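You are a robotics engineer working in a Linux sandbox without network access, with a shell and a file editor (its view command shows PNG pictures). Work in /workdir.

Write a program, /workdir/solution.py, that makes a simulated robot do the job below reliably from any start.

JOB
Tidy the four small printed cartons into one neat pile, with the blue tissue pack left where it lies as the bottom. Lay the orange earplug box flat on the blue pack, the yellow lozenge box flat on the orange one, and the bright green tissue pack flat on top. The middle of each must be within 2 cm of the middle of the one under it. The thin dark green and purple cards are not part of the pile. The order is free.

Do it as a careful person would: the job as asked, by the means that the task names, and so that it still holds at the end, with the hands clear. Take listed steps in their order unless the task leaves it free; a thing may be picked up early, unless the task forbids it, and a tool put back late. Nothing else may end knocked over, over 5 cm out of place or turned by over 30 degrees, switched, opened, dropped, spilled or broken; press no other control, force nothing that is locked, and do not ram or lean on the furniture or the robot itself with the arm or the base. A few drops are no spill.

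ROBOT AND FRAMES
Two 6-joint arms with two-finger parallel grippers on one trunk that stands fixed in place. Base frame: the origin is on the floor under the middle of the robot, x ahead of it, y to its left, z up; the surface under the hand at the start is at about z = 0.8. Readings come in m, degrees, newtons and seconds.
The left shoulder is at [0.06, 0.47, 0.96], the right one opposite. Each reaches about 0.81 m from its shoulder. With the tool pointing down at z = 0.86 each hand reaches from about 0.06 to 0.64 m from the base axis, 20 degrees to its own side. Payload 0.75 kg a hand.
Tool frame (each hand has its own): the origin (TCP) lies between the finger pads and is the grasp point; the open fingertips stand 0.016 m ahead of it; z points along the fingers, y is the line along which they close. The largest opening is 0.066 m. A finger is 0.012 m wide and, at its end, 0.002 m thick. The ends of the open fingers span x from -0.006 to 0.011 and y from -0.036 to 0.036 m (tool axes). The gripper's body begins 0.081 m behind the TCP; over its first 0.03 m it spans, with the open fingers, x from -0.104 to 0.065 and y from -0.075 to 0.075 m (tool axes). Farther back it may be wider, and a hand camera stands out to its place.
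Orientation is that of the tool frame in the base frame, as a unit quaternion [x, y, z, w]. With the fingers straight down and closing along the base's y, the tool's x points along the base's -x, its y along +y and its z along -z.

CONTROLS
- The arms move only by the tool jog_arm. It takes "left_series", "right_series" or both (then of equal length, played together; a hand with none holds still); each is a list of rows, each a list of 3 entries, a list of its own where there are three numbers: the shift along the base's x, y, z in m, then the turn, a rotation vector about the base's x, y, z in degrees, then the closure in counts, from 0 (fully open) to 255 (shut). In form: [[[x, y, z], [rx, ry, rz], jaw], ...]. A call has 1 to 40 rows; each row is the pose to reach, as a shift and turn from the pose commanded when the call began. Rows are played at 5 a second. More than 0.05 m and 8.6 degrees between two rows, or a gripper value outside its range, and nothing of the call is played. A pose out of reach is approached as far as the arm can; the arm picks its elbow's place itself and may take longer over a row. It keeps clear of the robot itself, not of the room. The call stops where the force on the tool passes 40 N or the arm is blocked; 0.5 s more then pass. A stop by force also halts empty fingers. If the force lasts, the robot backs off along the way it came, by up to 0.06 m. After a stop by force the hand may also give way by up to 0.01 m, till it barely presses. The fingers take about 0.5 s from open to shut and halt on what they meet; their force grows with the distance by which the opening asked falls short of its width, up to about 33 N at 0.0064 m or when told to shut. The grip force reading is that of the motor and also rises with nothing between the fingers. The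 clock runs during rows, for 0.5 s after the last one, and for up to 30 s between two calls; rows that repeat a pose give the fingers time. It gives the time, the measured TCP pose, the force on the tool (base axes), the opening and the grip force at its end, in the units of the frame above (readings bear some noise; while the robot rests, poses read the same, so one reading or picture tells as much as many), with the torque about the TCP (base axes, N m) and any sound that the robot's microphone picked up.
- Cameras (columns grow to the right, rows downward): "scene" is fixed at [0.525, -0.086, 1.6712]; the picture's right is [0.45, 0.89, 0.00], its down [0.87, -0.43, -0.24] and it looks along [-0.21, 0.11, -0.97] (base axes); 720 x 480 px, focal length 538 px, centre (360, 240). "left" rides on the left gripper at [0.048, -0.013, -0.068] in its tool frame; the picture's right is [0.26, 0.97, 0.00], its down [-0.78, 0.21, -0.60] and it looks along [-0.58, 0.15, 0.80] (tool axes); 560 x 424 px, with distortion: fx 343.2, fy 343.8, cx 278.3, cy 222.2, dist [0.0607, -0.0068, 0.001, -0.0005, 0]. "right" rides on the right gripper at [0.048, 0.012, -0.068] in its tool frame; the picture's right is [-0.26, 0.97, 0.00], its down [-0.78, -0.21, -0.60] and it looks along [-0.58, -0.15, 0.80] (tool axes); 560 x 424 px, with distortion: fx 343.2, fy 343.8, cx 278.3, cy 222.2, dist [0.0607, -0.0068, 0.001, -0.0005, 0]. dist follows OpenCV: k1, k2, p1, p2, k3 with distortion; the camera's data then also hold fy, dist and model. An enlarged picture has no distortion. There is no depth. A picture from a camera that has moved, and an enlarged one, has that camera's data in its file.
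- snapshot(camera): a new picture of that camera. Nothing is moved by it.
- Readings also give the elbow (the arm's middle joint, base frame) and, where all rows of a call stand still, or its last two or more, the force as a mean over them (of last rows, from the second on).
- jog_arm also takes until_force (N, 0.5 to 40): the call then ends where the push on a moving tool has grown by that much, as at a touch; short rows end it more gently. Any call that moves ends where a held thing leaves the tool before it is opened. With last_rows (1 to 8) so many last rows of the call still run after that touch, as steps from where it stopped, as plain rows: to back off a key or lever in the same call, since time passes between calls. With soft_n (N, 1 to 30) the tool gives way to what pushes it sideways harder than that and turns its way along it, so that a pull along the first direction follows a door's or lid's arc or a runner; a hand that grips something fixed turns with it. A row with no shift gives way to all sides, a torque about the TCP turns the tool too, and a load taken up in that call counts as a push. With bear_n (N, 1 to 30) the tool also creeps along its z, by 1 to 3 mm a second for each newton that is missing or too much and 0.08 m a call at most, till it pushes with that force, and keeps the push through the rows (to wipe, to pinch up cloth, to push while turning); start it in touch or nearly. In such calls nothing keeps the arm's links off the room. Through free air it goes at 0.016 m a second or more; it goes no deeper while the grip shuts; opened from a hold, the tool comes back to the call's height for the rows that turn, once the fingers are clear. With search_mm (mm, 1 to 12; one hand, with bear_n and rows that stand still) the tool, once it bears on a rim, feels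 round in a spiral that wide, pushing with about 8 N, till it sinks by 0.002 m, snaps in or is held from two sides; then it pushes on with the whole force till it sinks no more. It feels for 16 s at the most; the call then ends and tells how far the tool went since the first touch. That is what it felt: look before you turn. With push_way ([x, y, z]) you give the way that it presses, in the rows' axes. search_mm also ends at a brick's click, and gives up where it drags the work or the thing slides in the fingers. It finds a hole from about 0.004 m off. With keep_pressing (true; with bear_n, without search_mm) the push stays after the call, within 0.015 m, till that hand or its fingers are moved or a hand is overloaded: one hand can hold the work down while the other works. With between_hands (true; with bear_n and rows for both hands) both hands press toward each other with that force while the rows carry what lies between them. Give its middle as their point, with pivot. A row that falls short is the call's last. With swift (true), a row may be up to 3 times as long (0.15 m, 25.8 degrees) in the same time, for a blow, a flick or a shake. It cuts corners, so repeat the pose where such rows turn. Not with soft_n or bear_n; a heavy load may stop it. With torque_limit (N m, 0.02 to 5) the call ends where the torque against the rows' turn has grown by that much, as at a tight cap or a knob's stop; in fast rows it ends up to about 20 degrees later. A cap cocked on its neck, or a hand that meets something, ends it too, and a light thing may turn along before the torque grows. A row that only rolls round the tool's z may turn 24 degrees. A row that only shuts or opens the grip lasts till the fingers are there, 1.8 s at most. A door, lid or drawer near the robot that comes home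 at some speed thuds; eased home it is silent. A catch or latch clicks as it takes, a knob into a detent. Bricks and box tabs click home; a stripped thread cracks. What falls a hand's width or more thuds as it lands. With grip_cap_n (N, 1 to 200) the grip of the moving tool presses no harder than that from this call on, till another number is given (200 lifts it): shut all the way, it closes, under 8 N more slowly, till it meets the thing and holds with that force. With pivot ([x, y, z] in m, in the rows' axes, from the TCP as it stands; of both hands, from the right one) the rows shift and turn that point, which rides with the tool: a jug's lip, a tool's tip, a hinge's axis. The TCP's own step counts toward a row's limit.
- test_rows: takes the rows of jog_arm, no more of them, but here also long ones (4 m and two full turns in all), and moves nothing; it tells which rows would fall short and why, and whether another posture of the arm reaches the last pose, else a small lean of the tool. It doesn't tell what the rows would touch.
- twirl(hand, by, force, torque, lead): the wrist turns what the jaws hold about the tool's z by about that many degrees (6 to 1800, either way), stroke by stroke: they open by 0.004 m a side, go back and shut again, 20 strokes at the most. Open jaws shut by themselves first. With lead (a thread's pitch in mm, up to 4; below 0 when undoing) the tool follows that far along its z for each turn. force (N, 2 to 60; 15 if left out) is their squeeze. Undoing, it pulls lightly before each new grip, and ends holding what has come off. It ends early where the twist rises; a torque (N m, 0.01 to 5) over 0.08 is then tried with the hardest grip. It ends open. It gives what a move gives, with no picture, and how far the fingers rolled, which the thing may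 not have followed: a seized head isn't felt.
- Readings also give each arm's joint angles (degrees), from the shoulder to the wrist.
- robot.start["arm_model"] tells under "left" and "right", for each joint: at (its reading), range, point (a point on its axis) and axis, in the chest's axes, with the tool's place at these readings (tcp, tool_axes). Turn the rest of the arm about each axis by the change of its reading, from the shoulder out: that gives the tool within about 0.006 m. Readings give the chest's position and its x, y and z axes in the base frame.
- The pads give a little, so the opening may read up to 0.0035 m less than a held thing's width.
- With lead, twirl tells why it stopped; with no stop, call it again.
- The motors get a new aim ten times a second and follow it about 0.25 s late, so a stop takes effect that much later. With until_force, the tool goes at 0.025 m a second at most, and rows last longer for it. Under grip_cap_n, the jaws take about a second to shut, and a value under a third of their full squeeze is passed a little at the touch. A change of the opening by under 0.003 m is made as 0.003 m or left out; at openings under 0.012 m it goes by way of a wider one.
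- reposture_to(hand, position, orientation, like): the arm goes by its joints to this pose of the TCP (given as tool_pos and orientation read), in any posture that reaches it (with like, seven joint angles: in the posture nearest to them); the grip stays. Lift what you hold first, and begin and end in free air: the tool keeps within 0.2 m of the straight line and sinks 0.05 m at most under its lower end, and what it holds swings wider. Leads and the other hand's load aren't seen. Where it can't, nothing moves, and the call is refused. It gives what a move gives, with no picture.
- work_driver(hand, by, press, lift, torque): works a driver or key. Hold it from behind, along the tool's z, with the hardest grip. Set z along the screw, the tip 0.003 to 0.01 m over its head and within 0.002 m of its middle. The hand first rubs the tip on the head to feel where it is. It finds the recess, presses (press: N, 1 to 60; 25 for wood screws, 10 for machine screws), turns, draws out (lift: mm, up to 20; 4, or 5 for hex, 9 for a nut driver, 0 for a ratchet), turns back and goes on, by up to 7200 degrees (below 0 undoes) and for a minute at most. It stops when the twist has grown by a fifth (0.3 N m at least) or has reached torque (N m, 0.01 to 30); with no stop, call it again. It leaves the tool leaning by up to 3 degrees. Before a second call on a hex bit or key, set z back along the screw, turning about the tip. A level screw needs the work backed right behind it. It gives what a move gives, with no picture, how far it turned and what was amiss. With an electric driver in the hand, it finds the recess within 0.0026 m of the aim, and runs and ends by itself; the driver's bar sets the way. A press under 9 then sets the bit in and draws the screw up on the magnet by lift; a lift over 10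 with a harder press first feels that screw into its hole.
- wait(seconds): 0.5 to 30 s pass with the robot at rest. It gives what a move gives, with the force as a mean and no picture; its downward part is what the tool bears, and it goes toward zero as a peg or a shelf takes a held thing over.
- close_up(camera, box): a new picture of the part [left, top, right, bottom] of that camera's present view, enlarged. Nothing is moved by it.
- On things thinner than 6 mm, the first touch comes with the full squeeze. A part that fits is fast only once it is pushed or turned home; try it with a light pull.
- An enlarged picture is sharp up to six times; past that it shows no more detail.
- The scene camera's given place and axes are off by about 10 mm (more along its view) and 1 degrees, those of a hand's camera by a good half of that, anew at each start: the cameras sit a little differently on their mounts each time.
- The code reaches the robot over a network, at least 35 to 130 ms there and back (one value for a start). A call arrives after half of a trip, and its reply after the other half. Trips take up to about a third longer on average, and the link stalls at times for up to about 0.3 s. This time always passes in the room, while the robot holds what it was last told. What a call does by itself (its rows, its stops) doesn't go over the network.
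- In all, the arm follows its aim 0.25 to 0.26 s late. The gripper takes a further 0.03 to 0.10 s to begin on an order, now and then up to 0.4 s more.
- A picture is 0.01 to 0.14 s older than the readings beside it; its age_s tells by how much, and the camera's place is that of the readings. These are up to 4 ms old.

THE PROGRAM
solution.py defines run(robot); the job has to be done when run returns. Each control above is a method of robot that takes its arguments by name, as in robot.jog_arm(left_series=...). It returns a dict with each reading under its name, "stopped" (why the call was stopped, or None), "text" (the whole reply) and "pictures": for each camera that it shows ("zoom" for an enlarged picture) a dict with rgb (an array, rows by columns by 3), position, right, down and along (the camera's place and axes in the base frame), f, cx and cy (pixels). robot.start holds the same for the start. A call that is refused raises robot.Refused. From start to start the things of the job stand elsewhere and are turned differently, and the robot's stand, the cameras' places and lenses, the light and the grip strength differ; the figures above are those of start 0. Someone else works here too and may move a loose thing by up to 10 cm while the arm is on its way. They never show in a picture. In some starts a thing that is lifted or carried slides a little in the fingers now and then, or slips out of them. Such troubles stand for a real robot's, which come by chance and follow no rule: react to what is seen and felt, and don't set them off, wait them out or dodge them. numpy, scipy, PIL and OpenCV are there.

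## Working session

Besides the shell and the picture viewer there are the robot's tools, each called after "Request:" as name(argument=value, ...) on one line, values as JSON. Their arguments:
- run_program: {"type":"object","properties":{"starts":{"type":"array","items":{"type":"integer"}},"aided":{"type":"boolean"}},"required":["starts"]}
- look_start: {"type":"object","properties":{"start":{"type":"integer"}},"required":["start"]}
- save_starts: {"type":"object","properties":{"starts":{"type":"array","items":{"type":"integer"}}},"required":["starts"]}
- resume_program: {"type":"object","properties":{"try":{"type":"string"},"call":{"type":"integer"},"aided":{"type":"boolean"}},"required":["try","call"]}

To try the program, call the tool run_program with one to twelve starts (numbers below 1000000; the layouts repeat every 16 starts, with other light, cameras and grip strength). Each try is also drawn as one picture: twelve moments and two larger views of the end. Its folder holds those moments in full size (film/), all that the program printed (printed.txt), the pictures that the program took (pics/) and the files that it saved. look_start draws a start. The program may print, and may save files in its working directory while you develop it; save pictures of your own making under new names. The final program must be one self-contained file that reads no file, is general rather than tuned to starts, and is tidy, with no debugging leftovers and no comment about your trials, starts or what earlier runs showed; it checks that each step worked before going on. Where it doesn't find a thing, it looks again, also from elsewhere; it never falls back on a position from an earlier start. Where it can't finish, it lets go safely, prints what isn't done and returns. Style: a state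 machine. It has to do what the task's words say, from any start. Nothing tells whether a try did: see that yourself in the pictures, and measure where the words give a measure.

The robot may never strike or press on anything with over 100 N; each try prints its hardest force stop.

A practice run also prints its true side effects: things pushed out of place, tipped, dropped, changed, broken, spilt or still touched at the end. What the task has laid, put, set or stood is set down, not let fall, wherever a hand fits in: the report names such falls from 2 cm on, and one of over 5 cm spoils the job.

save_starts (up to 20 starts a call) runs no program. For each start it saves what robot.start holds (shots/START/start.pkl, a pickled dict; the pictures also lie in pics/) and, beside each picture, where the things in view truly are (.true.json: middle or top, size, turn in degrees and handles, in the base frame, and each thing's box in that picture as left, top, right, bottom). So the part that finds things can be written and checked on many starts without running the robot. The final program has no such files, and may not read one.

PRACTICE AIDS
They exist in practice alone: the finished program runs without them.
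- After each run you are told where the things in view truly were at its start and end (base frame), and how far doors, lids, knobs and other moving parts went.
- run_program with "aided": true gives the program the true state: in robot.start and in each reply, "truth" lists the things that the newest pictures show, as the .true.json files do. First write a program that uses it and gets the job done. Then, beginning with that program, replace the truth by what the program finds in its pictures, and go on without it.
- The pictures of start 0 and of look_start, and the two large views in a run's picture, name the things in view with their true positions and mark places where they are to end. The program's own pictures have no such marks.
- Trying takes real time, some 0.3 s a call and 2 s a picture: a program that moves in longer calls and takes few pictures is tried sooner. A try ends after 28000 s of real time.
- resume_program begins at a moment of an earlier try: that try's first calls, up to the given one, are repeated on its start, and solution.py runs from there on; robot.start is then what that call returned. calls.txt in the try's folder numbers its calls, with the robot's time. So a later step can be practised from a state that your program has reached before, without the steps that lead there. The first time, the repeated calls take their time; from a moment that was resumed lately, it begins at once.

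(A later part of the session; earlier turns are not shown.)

View /workdir/runs/020_start104/film.png

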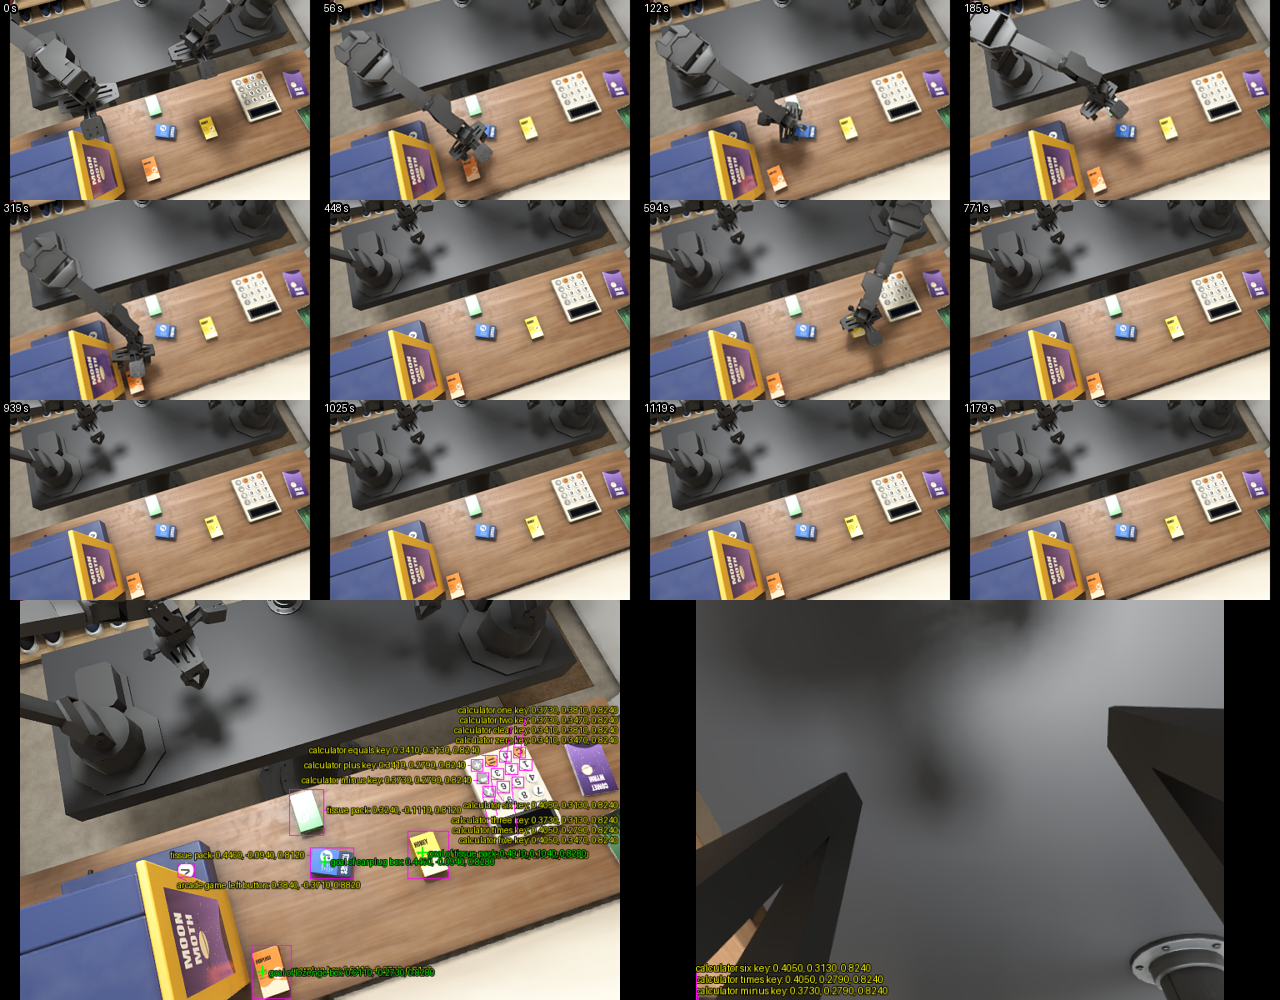

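```bash
cd /workdir && wc -l src/*.py && cat src/a_head.py src/e_arm.py
```

```text
   88 src/a_head.py
  225 src/b_vision.py
  222 src/c_find.py
  115 src/d_room.py
   77 src/d_scene.py
  169 src/e_arm.py
  237 src/f_plan.py
  352 src/g_job.py
 1485 total
"""Piles the orange, yellow and green cartons on the blue tissue pack."""

import itertools
from dataclasses import dataclass, fields
from enum import Enum, auto

import cv2
import numpy as np
from scipy.spatial.transform import Rotation

PILE = ("blue", "orange", "yellow", "green")
HANDS = ("left", "right")
TABLE = 0.8
HALF = np.array([0.0425, 0.026, 0.0125])  # half a carton's length, width and thickness
THICKNESS = 2 * HALF[2]
OPENING = 0.066
UP = np.array([0.0, 0.0, 1.0])
SIGNS = np.array(list(itertools.product((-1, 1), repeat=3)), float)

# Corners of one finger in the tool frame; y counts from the edge of the opening.
FINGER = np.array([
    [0.0009, -0.0007, 0.016], [0.0106, -0.0007, 0.016], [0.0009, 0.0013, 0.016], [0.0106, 0.0013, 0.016],
    [-0.0207, 0.0052, -0.0452], [0.027, 0.0052, -0.0452], [-0.0207, 0.0271, -0.0452], [0.0232, 0.0271, -0.0452]])


# ---------------------------------------------------------------- geometry

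def frame(position=(0, 0, 0), axes=np.eye(3)):
    pose = np.eye(4)
    pose[:3, :3], pose[:3, 3] = axes, position
    return pose


def turn(axis, degrees):
    return Rotation.from_euler(axis, degrees, degrees=True).as_matrix()


def apply(pose, points):
    return points @ np.swapaxes(pose[..., :3, :3], -1, -2) + (pose[..., None, :3, 3] if pose.ndim > 2 else pose[:3, 3])


def nudged(pose, steps):
    """The pose shifted (m) and turned about its own origin (degrees), for one step or many."""
    steps = np.asarray(steps, float)
    out = np.broadcast_to(pose, steps.shape[:-1] + (4, 4)).copy()
    out[..., :3, :3] = Rotation.from_rotvec(steps[..., 3:], degrees=True).as_matrix() @ pose[:3, :3]
    out[..., :3, 3] += steps[..., :3]
    return out


def shifted(pose, shift):
    return frame(pose[:3, 3] + shift, pose[:3, :3])


def step_between(start, end):
    """The shift and turn that nudge one pose into another, for one pair or many."""
    turns = Rotation.from_matrix(end[..., :3, :3] @ np.swapaxes(start[..., :3, :3], -1, -2))
    return np.concatenate([end[..., :3, 3] - start[..., :3, 3], turns.as_rotvec(degrees=True)], axis=-1)


def heading(pose):
    return np.degrees(np.arctan2(pose[1, 0], pose[0, 0]))


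def tilt(pose):
    return np.degrees(np.arccos(min(1.0, abs(pose[2, 2]))))


def apart(one, other):
    return np.linalg.norm(one[:2, 3] - other[:2, 3])


def lying(x, y, yaw, level=0):
    return frame((x, y, TABLE + HALF[2] + level * THICKNESS), turn("z", yaw))


def finger_corners(side, width):
    return (FINGER + (0, width / 2, 0)) * (1, side, 1)


def ramp(values, low, high):
    return np.clip((values - low) / (high - low), 0, 1)


def padded_mean(values, filler, least):
    """The mean of the values, filled up to a least number of them."""
    return (values.sum() + filler * max(least - len(values), 0)) / max(len(values), least)


# ---------------------------------------------------------------- the arms

DOWN = np.diag([-1.0, 1.0, -1.0])  # the tool's axes with the fingers straight down
UPPER_ARM, FOREARM, WRIST_TO_TCP = np.hypot(0.06, 0.3), 0.3, 0.2
LONGEST_ROW = 0.048, 8.2
SAG = np.array([[0, 1.15, 0, 0, 0, 0], [0, 0.68, 0.42, 0, 0, 0]])  # degrees, with upper arm and forearm held level
SLACK = np.array([0.15, 0.4, 0.32, 0.1, 0.2, 0.12])  # degrees by which friction makes an unloaded joint trail its aim


class Trouble(Exception):
    """A step didn't work out; the job goes on from a fresh look."""


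def tool_axes(yaw, pitch):
    """The tool's axes; at a positive pitch the fingers point ahead along the yaw."""
    return turn("z", yaw) @ turn("y", -pitch) @ DOWN


def frames(positions, axes):
    poses = np.tile(np.eye(4), (len(axes), 1, 1))
    poses[:, :3, :3], poses[:, :3, 3] = axes, positions
    return poses


def line(start, end, stride):
    """Evenly spaced tool poses from start to end."""
    step = step_between(start, end)
    count = int(effort(step, stride)) + 1
    return nudged(start, np.arange(1, count + 1)[:, None] / count * step)


def effort(steps, stride, swing=6.0):
    """How many rows each step takes, if a row shifts by stride or turns by swing."""
    return np.maximum(np.linalg.norm(steps[..., :3], axis=-1) / stride, np.linalg.norm(steps[..., 3:], axis=-1) / swing)


def forearms(joints):
    return Rotation.from_euler("ZY", np.c_[joints[:, 0], joints[:, 1] + joints[:, 2]], degrees=True)


class Arm:
    """The geometry of one arm. Its joints are the waist, the leans of upper arm and forearm, and the wrist's three."""

    def __init__(self, shoulder):
        self.shoulder = shoulder

    def wrists(self, poses):
        return poses[:, :3, 3] - WRIST_TO_TCP * poses[:, :3, 2]

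    def arm_joints(self, wrists):
        """The first three joints' angles that bring the wrist to these places."""
        x, y, z = (wrists - self.shoulder).T
        reach = np.clip(np.sqrt(x * x + y * y + z * z), 0.05, UPPER_ARM + FOREARM - 1e-4)
        lean = np.arctan2(np.hypot(x, y), z) - np.arccos(
            (UPPER_ARM ** 2 + reach ** 2 - FOREARM ** 2) / (2 * UPPER_ARM * reach))
        bend = np.arccos((reach ** 2 - UPPER_ARM ** 2 - FOREARM ** 2) / (2 * UPPER_ARM * FOREARM))
        return np.degrees(np.c_[np.arctan2(y, x), lean, bend])

    def joints(self, poses):
        arm = self.arm_joints(self.wrists(poses))
        wrist = forearms(arm).inv().as_matrix() @ poses[:, :3, :3]
        return np.c_[arm, np.degrees(np.c_[np.arctan2(wrist[:, 1, 2], wrist[:, 0, 2]), np.arccos(np.clip(wrist[:, 2, 2], -1, 1)),
                                           np.arctan2(wrist[:, 2, 1], -wrist[:, 2, 0])])]

    def within_reach(self, pose):
        """The pose, leaned toward the shoulder by as much as it takes to reach it."""
        axis = np.cross(pose[:3, 2], pose[:3, 3] - self.shoulder)
        poses = nudged(pose, np.arange(0, 12.1, 0.5)[:, None] * np.r_[0, 0, 0, axis / np.linalg.norm(axis)])
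        reached = np.linalg.norm(self.wrists(poses) - self.shoulder, axis=1) < UPPER_ARM + FOREARM - 0.007
        return poses[reached.argmax() if reached.any() else -1]

    def elbows(self, joints):
        return self.shoulder + Rotation.from_euler("ZY", joints[:, :2], degrees=True).apply(UPPER_ARM * UP)

    def poses(self, joints):
        forearm = forearms(joints)
        tool = forearm * Rotation.from_euler("ZYZ", joints[:, 3:], degrees=True)
        return frames(self.elbows(joints) + forearm.apply(FOREARM * UP) + tool.apply(WRIST_TO_TCP * UP), tool.as_matrix())

    def aims(self, joints, drags):
        """The poses to command so that the soft joints, moving in these ways, stand at these angles."""
        sag = np.sin(np.radians(np.cumsum(joints[:, 1:3], axis=1))) @ SAG
        return self.poses(joints - sag + drags * (SLACK + 0.45 * abs(sag)))


class Hand(Arm):
    """One arm with its gripper and camera. Its poses are shifted so that they agree with the scene camera's."""

    def __init__(self, robot, name):
        start = robot.start
        super().__init__(np.array(start["chest position"]) + start["arm_model"][name]["point"][1])
        self.robot, self.name, self.side = robot, name, np.sign(self.shoulder[1])
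        self.shift, self.aligned = np.zeros(3), False
        self.jaw = 0
        self.drag = np.zeros(6)  # the way in which each joint last moved, from -1 to 1
        self.mount, self.mount_support = None, 0.0
        self._note(start)

    @property
    def park(self):
        return frame(self.shift + (0.0, 0.26 * self.side, TABLE + 0.15), tool_axes(-105 * self.side, 0))

    @property
    def plate(self):
        """The plate that carries the arms, as an obstacle."""
        return box((-0.4, -1, 0), (0.2, 1, TABLE + 0.04), frame(self.shift))

    def realign(self, shift):
        self.shift, self.shoulder, self.pose = self.shift + shift, self.shoulder + shift, shifted(self.pose, shift)
        self.aligned = True

    def _note(self, reading):
        axes = Rotation.from_quat(reading[f"{self.name}_orientation"]).as_matrix()
        self.pose = frame(self.shift + reading[f"{self.name}_tool_pos"], axes)
        self.width = reading[f"{self.name}_grip_width"]

    def _play(self, steps, **options):
        rows = []
        for last, step in zip(np.r_[np.zeros((1, 6)), steps], steps):
            rows += list(np.linspace(last, step, int(effort(step - last, *LONGEST_ROW)) + 2)[1:])
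        series = [[row[:3].tolist(), row[3:].tolist(), self.jaw] for row in rows]
        reading = self.robot.jog_arm(**{f"{self.name}_series": series}, **options)
        self._note(reading)
        if reading["stopped"]:
            raise Trouble(f"the {self.name} arm was stopped: {reading['stopped']}")

    def follow(self, path):
        """Moves through closely spaced poses, a few at a time, so that errors don't add up."""
        for part in np.array_split(path, (len(path) + 9) // 10):
            joints, drags = self.joints(np.r_[self.pose[None], part]), [self.drag]
            for change in np.diff(joints, axis=0):
                drags.append(np.clip(drags[-1] + change / 0.12, -1, 1))
            self.drag, aims = drags[-1], self.aims(joints, np.array(drags))
            self._play(step_between(aims[0], np.r_[aims[1:], aims[-1:]]))

    def go(self, goal, stride=0.028):
        self.follow(line(self.pose, goal, stride))

    def settle(self, goal, stride=0.028, within=0.002, tries=4):
        """Goes to a pose nearby and corrects what the soft joints leave over."""
        for _ in range(tries):
            error = step_between(self.pose, goal)
            if abs(error[:3]).max() < within and np.linalg.norm(error[3:]) < 1.0:
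                return
            self.go(goal, stride)

    def set_jaw(self, jaw, **options):
        self.jaw = jaw
        self._play(np.zeros((3, 6)), **options)

    def look(self):
        """A view from the hand's camera; the open fingers in it tell how the camera sits on its mount."""
        picture = self.robot.snapshot(camera=self.name)["pictures"][self.name]
        if self.mount is None or (self.jaw == 0 and self.mount_support < 0.88):
            mount, support = find_mount(View(picture), shifted(self.pose, -self.shift))
            if self.mount is None or support > self.mount_support:
                self.mount, self.mount_support = mount, support
        view = View(picture)
        view.pose = self.pose @ self.mount
        for side in (-1, 1):
            view.hidden |= view.silhouette(apply(self.pose, finger_corners(side, self.width)))
        return view

    def draw_back(self):
        """From the starting pose straight back from the table, and on to the parking place."""
        x, y, z = self.pose[:3, 3]
        self.go(frame((min(x, 0.19), self.side * np.clip(self.side * y, 0.15, 0.24), max(z, TABLE + 0.2)), self.pose[:3, :3]))
        self.go(self.park)
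```

```bash
cd /workdir && cat src/f_plan.py
```

```text
# ---------------------------------------------------------------- planning

PAD = np.array([0.005, 0.0, 0.008])  # the middle of the finger pads in the tool frame
NEAR_GAZE, FAR_GAZE = ((-0.03, 0, 0.1), 10), ((-0.09, 0, 0.18), -15)  # a point in the tool frame to look at, and a pitch
TIP_HEIGHT = 0.0055  # how far the fingertips stay above a carton's underside
BACK_OFF, LIFT = 0.05, 0.03  # the straight ways to and from a carton: along the fingers, and upward
PUSHING_WIDTH, PUSH = 0.022, 0.07  # the opening with which the fingers push a carton, and how far
HOPELESS = 60.0  # a cost at which a pose is not worth trying
WORKING, TRAVELLING = (0.008, -0.002, 0.004), (0.025, 0.003, 0.035)  # room from things, wanted and least; from the table
DETOURS = list(itertools.product((-0.08, 0, 0.08), (-0.08, 0, 0.08), (-0.02, 0.02, 0.06, 0.12))) + [(0, 0, 0)]
REGRIP_COST = 3.5  # the cost of putting a carton down on the way, to take it anew


def gripper_balls(width):
    """Balls (x, y, z, radius in the tool frame) that wrap the fingers and the gripper's body."""
    balls = [(*point, 0.0) for side in (-1, 1) for share in (0, 0.15, 0.3, 0.5, 0.75, 1)
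             for point in np.average(finger_corners(side, width).reshape(2, 4, 3), 0, (1 - share, share))]
    for side in (-1, 1):
        balls += [(0.034, side * 0.048, -0.055, 0.01), (0.054, side * 0.0135, -0.076, 0.016)]
        balls += [(side * (0.032 - 0.17 * abs(y)), y, z, 0.006) for y in np.linspace(-0.072, 0.072, 7) for z in (-0.084, -0.102)]
        balls += [(x, side * 0.018, z, 0.006) for x in (-0.108, -0.085, -0.062) for z in (-0.098, -0.132)]
    return np.array(balls + [(0, 0, z, 0.042) for z in (-0.13, -0.165, -0.2)])


def holds():
    """The ways to hold a carton across its width, as the tool's poses in the carton's frame, and their costs."""
    poses, costs = [], []
    for pitch, along in itertools.product(range(-30, 56, 5), (0, -0.01, 0.01, -0.02, 0.02)):
        axes = tool_axes(0, pitch)
        height = TIP_HEIGHT - HALF[2] - (FINGER[:4] @ axes[2]).min()
        poses.append(frame((along - axes[0] @ PAD, 0, height), axes))
        costs.append(((pitch - 12) / 45) ** 2 + (along / 0.016) ** 2)
    return np.array(poses), np.array(costs)


def leeways(rolls=(0,), skews=(0,), sideways=(0,)):
    """Small departures from a carton's pose, either way round, and their costs."""
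    poses, costs = [], []
    for half_turn, roll, skew, aside in itertools.product((0, 180), rolls, skews, sideways):
        axes = turn("z", half_turn + skew) @ turn("x", roll)
        poses.append(frame((0, aside, height_of(frame(axes=axes)) - HALF[2]), axes))
        costs.append((roll / 7) ** 2 + 1.6 * (abs(skew) / 10) ** 0.9 + (aside / 0.005) ** 2)
    return np.array(poses), np.array(costs)


RANDOM = np.random.default_rng(0)
BALLS, PUSHING_BALLS = gripper_balls(OPENING), gripper_balls(PUSHING_WIDTH)
HOLDS, HOLD_COSTS = holds()
EXACT = leeways()
PICKING = leeways((0, -5, 5, -10, 10), (0, -8, 8), (0, -0.003, 0.003))
LAYING = leeways((0, -5, 5, -10, 10, -15, 15), (0, -6, 6, -12, 12, -20, 20, -30, 30, -45, 45, -65, 65, 90))


def shortfall(margin, wanted, least):
    """A cost that is 0 at the wanted margin, 1 at the least one, and soars beyond that."""
    share = np.maximum((wanted - margin) / (wanted - least), 0)
    return share ** 2 + 200 * np.maximum(share - 1, 0) ** 2


def backed_off(poses, distance=BACK_OFF):
    return poses @ frame((0, 0, -distance))


def raised(poses, height):
    return frame((0, 0, height)) @ poses


@dataclass(eq=False)
class Move:
    name: str  # the carton that is moved
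    onto: str  # the carton that it goes on, or None for the table
    target: np.ndarray  # the pose that it is to have
    hand: Hand
    hold: np.ndarray  # the tool's pose in the carton's frame
    picking: np.ndarray  # the leeway taken at either end
    laying: np.ndarray
    cost: float
    shove: np.ndarray = None  # for a carton that is pushed instead, the way of the push in its own frame

    @property
    def half_turn(self):
        """The turn of the carton's own frame, if it is taken the other way round."""
        return frame(axes=turn("z", 180 * (self.picking[0, 0] < 0)))

    @property
    def laid(self):
        """The carton's own frame within the target's."""
        return self.laying @ self.half_turn


class Planner:
    """Chooses grips and routes that keep the arms within their reach and clear of things."""

    def __init__(self, room, cartons, failures=()):
        """failures lists the moves that didn't work out; similar ones are shunned."""
        self.room, self.cartons, self.failures = room, cartons, failures

    def things(self, without=None):
        return self.room.low + [(pose, HALF) for name, pose in self.cartons.items() if name != without]

    def cost(self, hand, poses, things, clear=WORKING, balls=BALLS):
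        """How awkward each tool pose is."""
        joints = hand.joints(poses)
        cost = (shortfall(UPPER_ARM + FOREARM - np.linalg.norm(hand.wrists(poses) - hand.shoulder, axis=1), 0.06, 0.011)
                + shortfall(175 - abs(joints[:, [3, 5]]).max(1), 25, 9) + shortfall(126 - joints[:, 4], 18, 7)
                + shortfall(joints[:, 4], 32, 16) + shortfall(81 - joints[:, 1], 10, 3) + shortfall(160 - joints[:, 2], 15, 3))
        good = cost < HOPELESS
        points, wrists, elbows = apply(poses[good], balls[:, :3]), hand.wrists(poses[good]), hand.elbows(joints[good])
        forearm = wrists[:, None] + np.linspace(0, 1, 7)[:, None] * (elbows - wrists)[:, None]
        tall = np.minimum((gaps(points, self.room.tall) - balls[:, 3]).min(1), gaps(forearm, self.room.tall).min(1) - 0.04)
        floor = (points[..., 2] - balls[:, 3]).min(1) - TABLE
        cost[good] += (2 * shortfall(tall - 0.03 * (not hand.aligned), 0.03, 0.008) + shortfall(floor, clear[2], 0.0005)
                       + shortfall((gaps(points, things + [hand.plate]) - balls[:, 3]).min(1), *clear[:2]))
        return cost

    def berths(self, hand, carton, leeway, things):
        """For each hold, the least cost of working at a carton with this pose, and the leeway that gives it."""
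        poses = (carton @ leeway[0][None] @ HOLDS[:, None]).reshape(-1, 4, 4)
        cost = self.cost(hand, poses, things)
        good = cost < HOPELESS
        for way in (backed_off(poses[good]), raised(poses[good], LIFT)) if good.any() else ():
            cost[good] = np.maximum(cost[good], self.cost(hand, way, things))
        cost = cost.reshape(len(HOLDS), -1) + leeway[1]
        return cost.min(1), leeway[0][cost.argmin(1)]

    def _shunned(self, name, hand, holds):
        return sum(0.5 * np.exp(-(np.linalg.norm(step_between(move.hold, holds)[..., 3:], axis=-1) / 15) ** 2)
                   for move in self.failures if move.name == name and move.hand is hand)

    def _best(self, name, onto, target, picks, lays):
        options = []
        for hand in picks:
            costs = picks[hand][0] + lays[hand][0] + HOLD_COSTS + self._shunned(name, hand, HOLDS)
            k = costs.argmin()
            options.append(Move(name, onto, target, hand, HOLDS[k], picks[hand][1][k], lays[hand][1][k], costs[k]))
        return min(options, key=lambda move: move.cost)

    def lookouts(self):
        """Places on the table which, looked at from above, show all of it that the arms can reach."""
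        return [apply(self.room.edge, np.array([x, y, 0])) for y in (0.0, -0.2, 0.22) for x in (-0.29, -0.11)]

    def vantage(self, hand, place, gaze):
        """A good pose for looking at a place, and its cost."""
        point, pitch = gaze
        yaws, leans = np.array(list(itertools.product(range(-90, 91, 15), (-10, 0, 10)))).T
        axes = np.array([tool_axes(yaw, pitch + lean) for yaw, lean in zip(yaws, leans)])
        poses = frames(place - axes @ point, axes)
        costs = self.cost(hand, poses, self.things(), TRAVELLING) + (leans / 20) ** 2 + (yaws / 180) ** 2
        costs += shortfall(gaps(place, self.room.tall), 0.2, 0.0) + 0.2 * RANDOM.random(len(costs))
        return poses[costs.argmin()], costs.min()

    def free_spots(self, name):
        """Poses on the open table where the carton could be put down."""
        for x, y in itertools.product(np.arange(0.28, 0.56, 0.055), np.arange(-0.18, 0.19, 0.06)):
            place = np.array([[x, y, TABLE + HALF[2]]])
            if self.room.within(place[0], 0.07) and gaps(place, self.things(name) + self.room.tall)[0] > 0.065:
                yield from (lying(x, y, yaw) for yaw in (0, 45, -45))

    def move(self, hands, name, onto):
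        """The next move toward having a carton lie on another one; onto None only clears it away."""
        things = self.things(name)
        picks = {hand: self.berths(hand, self.cartons[name], PICKING, things) for hand in hands}
        options = []
        if onto:
            target = raised(self.cartons[onto], THICKNESS)
            lays = {hand: self.berths(hand, target, LAYING, things) for hand in hands}
            options.append(self._best(name, onto, target, picks, lays))
            if options[0].cost < REGRIP_COST + 1:
                return options[0]
        for spot in self.free_spots(name):
            stops = {hand: self.berths(hand, spot, EXACT, things) for hand in hands}
            options.append(self._best(name, None, spot, picks, stops))
            options[-1].cost += apart(spot, self.cartons[name])
            if onto:
                options[-1].cost += REGRIP_COST + self._best(name, onto, target, stops, lays).cost
        return min(options, key=lambda move: move.cost, default=None)

    def push(self, hands, name):
        """A push with the fingertips that tips a standing carton over, or slides a hemmed-in one clear."""
        pose, things, options = self.cartons[name], self.things(name), []
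        standing, points = tilt(pose) > 70, apply(pose, SKIN)
        for side, axis in itertools.product((-1, 1), (2,) if standing else (0, 1)):
            yaw = np.degrees(np.arctan2(side * pose[1, axis], side * pose[0, axis]))
            way = turn("z", yaw)[:, 0]
            tip = pose[:3, 3] + way * (((points - pose[:3, 3]) @ way).min() - 0.012) + standing * (height_of(pose) - 0.014) * UP
            lane = points + np.linspace(0.02, PUSH + standing * height_of(pose), 6)[:, None, None] * way
            squeeze = gaps(lane, things + self.room.tall).min() - min(gaps(points, things).min(), 0)
            if squeeze < -0.003 or not self.room.within(lane, 0.0).all():
                continue
            for hand, pitch in itertools.product(hands, (5, 20, 35, 50)):
                axes = tool_axes(yaw, pitch)
                start = frame(tip - axes @ FINGER[0], axes)
                path, hold = line(start, shifted(start, PUSH * way), 0.01), np.linalg.inv(pose) @ start
                cost = (self.cost(hand, np.array([start, backed_off(start)]), self.things()).max()
                        + self.cost(hand, np.r_[path, backed_off(path[-1:], 0.03)], things, balls=PUSHING_BALLS).max()
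                        + ((pitch - 25) / 30) ** 2 + shortfall(gaps(lane[-1], things + self.room.tall).min(), 0.04, -0.01))
                options.append(Move(name, None, pose, hand, hold, np.eye(4), np.eye(4),
                                    cost + self._shunned(name, hand, hold), PUSH * way @ pose[:3, :3]))
        return min(options, key=lambda move: move.cost, default=None)

    def put_aside(self, hand, name, in_hand):
        """The handiest free pose on the table for a carton that is in the hand."""
        spots = np.array([spot @ leeway for spot in self.free_spots(name) for leeway in EXACT[0]])
        poses = spots @ np.linalg.inv(in_hand)
        costs = self.cost(hand, poses, self.things(name), (0.008, -0.002, 0.002))
        return spots[np.argmin(costs + 0.05 * effort(step_between(hand.pose, poses), 0.028))]

    def route(self, hand, goal, carried=None, in_hand=None):
        """Closely spaced tool poses on the least awkward of many ways to the goal."""
        balls, things = BALLS, self.things(carried)
        if carried:
            points = apply(in_hand, np.array(list(itertools.product((-1, -0.5, 0, 0.5, 1), (-1, 0, 1), (-1, 1)))) * HALF)
            balls = np.r_[BALLS, np.c_[points, np.zeros(len(points))]]
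        ends = [np.array([raised(pose, rise) for rise in (0, 0.03, 0.07)]) for pose in (hand.pose, goal)]
        outs, intos = (np.c_[hand.wrists(poses), hand.joints(poses)[:, 3:]] for poses in ends)
        ways = np.array([(outs[0], out, (outs[0] + intos[0]) / 2 + (*detour, 0, 0, 0), into, intos[0])
                         for out, into, detour in itertools.product(outs, intos, DETOURS)])
        paths = sweep(hand, ways, (2, 14, 14, 2))
        rows = effort(step_between(paths[:, :-1].reshape(-1, 4, 4), paths[:, 1:].reshape(-1, 4, 4)), 0.028).reshape(len(ways), -1)
        costs = self.cost(hand, paths.reshape(-1, 4, 4), things, TRAVELLING, balls).reshape(len(ways), -1)
        toll = 0.1
        if carried:
            toll = toll + 3 * (paths[:, 1:, 2, 3] - TABLE) + 0.5 * ~self.room.within(paths[:, 1:, :3, 3], 0.04)
        best = np.argmin(((costs[:, 1:] + toll) * rows).sum(1))
        if costs[best].max() > HOPELESS + max(costs[best, 0], costs[best, -1]):
            raise Trouble(f"there is no clear way for the {hand.name} arm")
        path = sweep(hand, ways[best][None], (20, 150, 150, 20))[0]
        progress = np.cumsum(effort(step_between(path[:-1], path[1:]), 0.02 if carried else 0.028))
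        return path[1:][np.searchsorted(progress, np.linspace(0, progress[-1], int(progress[-1]) + 2)[1:])]


def sweep(arm, ways, counts):
    """Tool poses along ways whose corners give the wrist's place and its three angles, which keeps the wrist from flipping."""
    legs = [np.linspace(ways[:, leg], ways[:, leg + 1], count, endpoint=False, axis=1) for leg, count in enumerate(counts)]
    points = np.concatenate(legs + [ways[:, -1:]], axis=1).reshape(-1, 6)
    return arm.poses(np.c_[arm.arm_joints(points[:, :3]), points[:, 3:]]).reshape(len(ways), -1, 4, 4)
```

```bash
cd /workdir && cat src/g_job.py
```

```text
# ---------------------------------------------------------------- the job

GRIP_FORCE = 8.0
CENTRED = 0.012  # a carton that lies farther off the middle of the one under it is laid again
MAX_TROUBLES, MAX_MOVES = 14, 24
ROUGH = (0.008, 0.008, 0.006, 4, 4, 4)  # how well a carton's pose is known at a hand's first look, and at later ones
FINE = (0.003, 0.003, 0.003, 2, 2, 2)
JUST_GRIPPED = (0.002, 0.002, 0.002, 4, 0.5, 4)  # and in the tool frame once the fingers have shut on it


class State(Enum):
    START = auto()
    PARK = auto()
    SURVEY = auto()
    SEARCH = auto()
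    ALIGN = auto()
    PLAN = auto()
    SIGHT_BASE = auto()
    APPROACH = auto()
    PUSH = auto()
    GRASP = auto()
    CARRY = auto()
    SET_DOWN = auto()
    RELEASE = auto()
    RECOVER = auto()
    PUT_ASIDE = auto()
    GIVE_UP = auto()
    END = auto()


def lies_on(upper, lower):
    return apart(upper, lower) < CENTRED and level_of(upper) == level_of(lower) + 1 and tilt(upper) < FLAT


def hover(pose, distance=BACK_OFF):
    return raised(backed_off(pose, distance), 0.012)


def squared(in_hand):
    """A carton's pose in the tool frame once the fingers have centred it and turned it square to them."""
    across = in_hand[:3, 1]
    axes = Rotation.align_vectors((0, np.sign(across[1]), 0), across)[0].as_matrix() @ in_hand[:3, :3]
    return frame(in_hand[:3, 3] * (1, 0, 1), axes)


class Job:
    def __init__(self, robot):
        self.robot = robot
        self.hands = [Hand(robot, name) for name in HANDS]
        self.scene = SceneCamera(robot)
        self.room = None
        self.mismatch = None  # a hand, a carton and the shift that would make the hand see it where the survey did
        self.cartons = {}  # poses by colour, as the last survey showed them
        self.prints = {}  # the cartons' printed faces, by colour
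        self.move = None  # the move that is under way
        self.source = self.target = None  # its carton's poses at either end, as the hand's camera showed them
        self.in_hand = None  # that carton's pose in the tool frame while it is held
        self.failures = []  # the moves that didn't work out
        self.troubles = []  # the states in which something went wrong
        self.moves = 0

    def run(self):
        state = State.START
        while state is not State.END:
            try:
                state = getattr(self, state.name.lower())()
            except (Trouble, self.robot.Refused) as trouble:
                print(f"{state.name}: {trouble}")
                self.troubles.append(state)
                if state is State.GIVE_UP:
                    return
                state = State.RECOVER if len(self.troubles) < MAX_TROUBLES else State.GIVE_UP

    # ---- states

    def start(self):
        for hand in self.hands:
            hand.draw_back()
        self.scene.gauge()
        return State.SURVEY

    def park(self):
        for hand in self.hands:
            if apart(hand.pose, hand.park) > 0.04:
                self._travel(hand, hand.park)
        return State.SURVEY

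    def survey(self):
        """With both arms out of sight, finds the cartons; this also shows whether the last move has worked."""
        wide, earlier = self.scene.wide(), self.cartons
        self.cartons, self.prints = self.scene.survey(wide, earlier, self.move and self.move.name, self.room)
        self.room, self.move = Room(wide, list(self.cartons.values())), None
        if self.mismatch:
            (hand, name, shift), self.mismatch = self.mismatch, None
            if name in self.cartons and apart(self.cartons[name], earlier[name]) < 0.005:
                hand.realign(shift)
        if self.prints and not all(hand.aligned for hand in self.hands):
            return State.ALIGN
        return State.SEARCH if len(self.cartons) < len(PILE) else State.PLAN

    def search(self):
        """Looks over the table with the hands' cameras for what the scene camera doesn't show."""
        for spot in self._planner().lookouts():
            vantages = {hand: self._planner().vantage(hand, spot, FAR_GAZE) for hand in self.hands}
            hand = min(vantages, key=lambda hand: vantages[hand][1])
            if vantages[hand][1] > HOPELESS:
                continue
            self._travel(hand, vantages[hand][0])
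            view = hand.look()
            for name in set(PILE) - set(self.cartons):
                found = locate(view, lambda place: view, name, None, self._planner().things(), self.room.allows)
                if found:
                    self.cartons[name], self.prints[name] = found
            self._travel(hand, hand.park)
            if len(self.cartons) == len(PILE):
                return State.PLAN
        if State.SEARCH in self.troubles:
            return State.GIVE_UP
        raise Trouble("not in sight: " + ", ".join(name for name in PILE if name not in self.cartons))

    def align(self):
        """Looks at the most open carton with a hand's camera, to learn how its places differ from the scene camera's."""
        hand = next(hand for hand in self.hands if not hand.aligned)
        vantages = {name: self._planner().vantage(hand, self.cartons[name][:3, 3], NEAR_GAZE) for name in self.prints}
        name = min(vantages, key=lambda name: vantages[name][1])
        self._travel(hand, vantages[name][0])
        self._note_mismatch(hand, name, self._sight(hand, name, self.cartons[name], ROUGH, 0.1))
        return State.PARK

    def plan(self):
        if not self._todo():
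            offsets = (f"{1000 * apart(self.cartons[a], self.cartons[b]):.0f}" for a, b in zip(PILE, PILE[1:]))
            print(f"The pile is complete; its cartons lie {', '.join(offsets)} mm off each other's middles.")
            return State.END
        self.move = next((move for move in self._choices() if move and move.cost < HOPELESS), None)
        self.moves += 1
        if self.move is None or self.moves > MAX_MOVES:
            print("There is no good way to go on.")
            return State.GIVE_UP
        self.target = self.move.target
        return State.SIGHT_BASE if self.move.onto else State.APPROACH

    def sight_base(self):
        """Measures the top of the pile with the empty hand, from the posture in which it will lay the carton."""
        move, hand, base = self.move, self.move.hand, self.cartons[self.move.onto]
        self._travel(hand, hover(base @ move.laying @ move.hold))
        base = self._sight(hand, move.onto, base, ROUGH, 0.03)
        hand.settle(hand.within_reach(hover(base @ move.laying @ move.hold, 0.04)), within=0.004)
        self.target = self._sight(hand, move.onto, base, FINE, 0.01) @ frame(THICKNESS * UP)
        return State.APPROACH

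    def approach(self):
        """Brings the open fingers to the carton, looking at it anew on the way."""
        move, hand, pose = self.move, self.move.hand, self.cartons[self.move.name]
        grip = move.picking @ move.hold
        self._travel(hand, hover(pose @ grip))
        pose = self._sight(hand, move.name, pose, ROUGH, 0.03)
        for distance in (0.045, 0.025):
            hand.settle(hand.within_reach(backed_off(pose @ grip, distance)), 0.012)
            pose = self._sight(hand, move.name, pose, FINE, 0.01)
        goal = hand.within_reach(pose @ grip)
        hand.go(goal, 0.008)
        if (goal[:3, 3] - hand.pose[:3, 3]) @ goal[:3, 2] > 0.009:
            raise Trouble(f"the fingers don't get down beside the {move.name} carton")
        hand.settle(goal, 0.008, 0.0025, 2)
        self.source = pose
        return State.GRASP if move.shove is None else State.PUSH

    def push(self):
        hand = self.move.hand
        hand.set_jaw(round(255 * (1 - PUSHING_WIDTH / OPENING)), grip_cap_n=GRIP_FORCE)
        hand.go(shifted(hand.pose, self.source[:3, :3] @ self.move.shove), 0.006)
        hand.go(hand.within_reach(raised(backed_off(hand.pose, 0.03), 0.02)), 0.01)
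        self._let_go(hand)
        return State.PARK

    def grasp(self):
        """Shuts the fingers, notes how the carton looks between them, and lifts it."""
        move, hand = self.move, self.move.hand
        hand.set_jaw(255, grip_cap_n=GRIP_FORCE)
        self.in_hand = squared(np.linalg.inv(hand.pose) @ self.source)
        fit = self._held_fit()
        self.prints[move.name] += read_print(fit.view, fit.near(self.in_hand, JUST_GRIPPED).pose)
        hand.go(hand.within_reach(raised(hand.pose, LIFT)), 0.01)
        self._measure_hold()
        return State.CARRY

    def carry(self):
        move = self.move
        self._carry_over(self.target @ move.laid)
        if move.onto and self.scene.has_moved(move.onto, self.cartons[move.onto], self.room):
            raise Trouble(f"the {move.onto} carton has been moved")
        return State.SET_DOWN

    def set_down(self):
        move, planner = self.move, self._planner()
        tool = move.target @ move.laid @ np.linalg.inv(self.in_hand)
        if planner.cost(move.hand, tool[None], planner.things(move.name))[0] > 2 * HOPELESS:
            raise Trouble(f"the {move.name} carton has slid too far between the fingers")
        self._lower(self.target @ move.laid, 0.007 if move.onto else 0.018)
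        self.cartons[move.name] = move.target @ move.laid
        return State.RELEASE

    def release(self):
        self._let_go(self.move.hand)
        return State.PARK

    def recover(self):
        if self._holds():
            if self.troubles[-1] is not State.PUT_ASIDE:
                return State.PUT_ASIDE
            self._feel_down(TABLE - 0.02)
        if self.move and self.move not in self.failures:
            self.failures.append(self.move)
        for hand in self.hands:
            if hand.jaw or hand.pose[2, 3] < TABLE + 0.13:
                self._let_go(hand)
        return State.PARK if self.room else State.START

    def put_aside(self):
        """Sets the held carton down on the open table."""
        hand, name = self.move.hand, self.move.name
        self.failures.append(self.move)
        hand.go(hand.within_reach(raised(hand.pose, LIFT)), 0.01)
        self._measure_hold()
        spot = self._planner().put_aside(hand, name, self.in_hand)
        self._carry_over(spot)
        self._lower(spot, 0.018)
        self.cartons[name] = spot
        return State.RELEASE

    def give_up(self):
        print("Not done: " + ", ".join(f"the {name} carton isn't on the pile" for name in self._todo()) + ".")
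        if self._holds():
            self._feel_down(TABLE - 0.02)
        for hand in self.hands:
            if hand.jaw or hand.pose[2, 3] < TABLE + 0.13:
                self._let_go(hand)
        return State.END

    # ---- steps that the states share

    def _planner(self):
        return Planner(self.room, self.cartons, self.failures)

    def _todo(self):
        """The cartons that are not yet piled, the lowest first."""
        for count, (lower, upper) in enumerate(zip(PILE, PILE[1:]), 1):
            if not (lower in self.cartons and upper in self.cartons and lies_on(self.cartons[upper], self.cartons[lower])):
                return PILE[count:]
        return ()

    def _choices(self):
        """Moves that bring the job on, the best kind first: pile a carton, push it free, or clear away another one."""
        planner, todo, poses = self._planner(), self._todo(), self.cartons
        name, onto = todo[0], PILE[PILE.index(todo[0]) - 1]
        misplaced = [other for other in todo if tilt(poses[other]) > FLAT or level_of(poses[other]) > 0]
        if misplaced:
            name, onto = max(misplaced, key=lambda other: poses[other][2, 3]), None
        yield planner.move(self.hands, name, onto)
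        if level_of(poses[name]) == 0:
            yield planner.push(self.hands, name)
        for other in todo:
            if other != name and other in self.prints:
                yield planner.move(self.hands, other, None)

    def _travel(self, hand, goal):
        carried = self.move.name if self.in_hand is not None and hand is self.move.hand else None
        hand.follow(self._planner().route(hand, goal, carried, self.in_hand))
        hand.settle(goal, within=0.005, tries=2)

    def _sight(self, hand, name, expected, spread, tolerance):
        """A carton's pose as the hand's camera shows it, if it still lies about where it is expected."""
        fit = CartonFit(hand.look(), name, faces=self.prints.get(name, ()))
        sighting = fit.near(expected, spread)
        if sighting.match < 0.95:
            guesses = [frame((*place[:2], expected[2, 3]), expected[:3, :3]) for place in fit.patches(expected[2, 3] + HALF[2])]
            guesses = [expected] + [guess for guess in guesses if apart(guess, expected) < tolerance + 0.03][:2]
            sighting = max([sighting] + [fit.near(guess, 1.6 * np.array(spread)) for guess in guesses],
                           key=lambda option: option.merit)
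        change = step_between(expected, sighting.pose)
        needed = 0.62 if np.linalg.norm(change[:3]) < 0.003 else 0.78
        if sighting.match < needed or abs(change[2]) > 0.02 or np.linalg.norm(change[3:]) > 18:
            raise Trouble(f"the {name} carton isn't seen where it lay")
        if np.linalg.norm(change[:2]) > tolerance:
            self._note_mismatch(hand, name, sighting.pose)
            raise Trouble(f"the {name} carton is seen {1000 * np.linalg.norm(change[:2]):.0f} mm from where it lay")
        top = [face for face in fit.faces if face[0][2]]
        self.prints[name] = top + [face for face in read_print(fit.view, sighting.pose) if not (top and face[0][2])]
        return sighting.pose

    def _note_mismatch(self, hand, name, seen):
        """If the next survey shows the carton unmoved, the difference is the hand's own error."""
        surveyed, tip = self.cartons[name], hand.pose[:3, 3]
        upright = Rotation.align_vectors(surveyed[:3, 2], seen[:3, 2])[0]
        self.mismatch = hand, name, (surveyed[:3, 3] - tip - upright.apply(seen[:3, 3] - tip)) * (1, 1, 0)

    def _holds(self):
        return self.in_hand is not None and abs(self.move.hand.width - 2 * HALF[1]) < 0.006

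    def _check_hold(self):
        if not self._holds():
            raise Trouble(f"the {self.move.name} carton isn't between the fingers")

    def _held_fit(self):
        self._check_hold()
        view = self.move.hand.look()
        view.pose = self.move.hand.mount
        return HeldFit(view, self.move.name, faces=self.prints[self.move.name])

    def _measure_hold(self):
        self.in_hand = self._held_fit().track(self.in_hand, -self.move.hand.pose[2, :3])

    def _carry_over(self, place):
        hand = self.move.hand
        self._travel(hand, hand.within_reach(raised(place @ np.linalg.inv(self.in_hand), LIFT)))
        self._measure_hold()

    def _lower(self, place, doubt):
        """Lowers the held carton till it rests in this pose, whose height is known to within doubt."""
        hand = self.move.hand
        hand.settle(hand.within_reach(raised(place @ np.linalg.inv(self.in_hand), doubt + 0.004)), 0.008, tries=3)
        self._measure_hold()
        height = (place @ np.linalg.inv(self.in_hand))[2, 3]
        if not self._feel_down(height - doubt - 0.01):
            raise Trouble(f"nothing bears the {self.move.name} carton")
        if hand.pose[2, 3] > height + doubt + 0.013:
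            raise Trouble(f"something is in the way of the {self.move.name} carton")

    def _feel_down(self, lowest):
        """Goes down in small steps and tells whether the hand was held up before it reached this height."""
        hand, lag = self.move.hand, 0.0
        while lag < 0.0045 and hand.pose[2, 3] > lowest:
            before = hand.pose[2, 3]
            hand.go(raised(hand.pose, -0.002))
            self._check_hold()
            lag = max(0.0, lag + 0.0016 - (before - hand.pose[2, 3]))
        return lag >= 0.0045

    def _let_go(self, hand):
        self.in_hand = None
        hand.set_jaw(0)
        if hand.width < OPENING - 0.004:
            hand.set_jaw(0)
        hand.go(backed_off(hand.pose), 0.01)
        hand.go(hand.within_reach(raised(hand.pose, 0.02)))


def run(robot):
    Job(robot).run()
```

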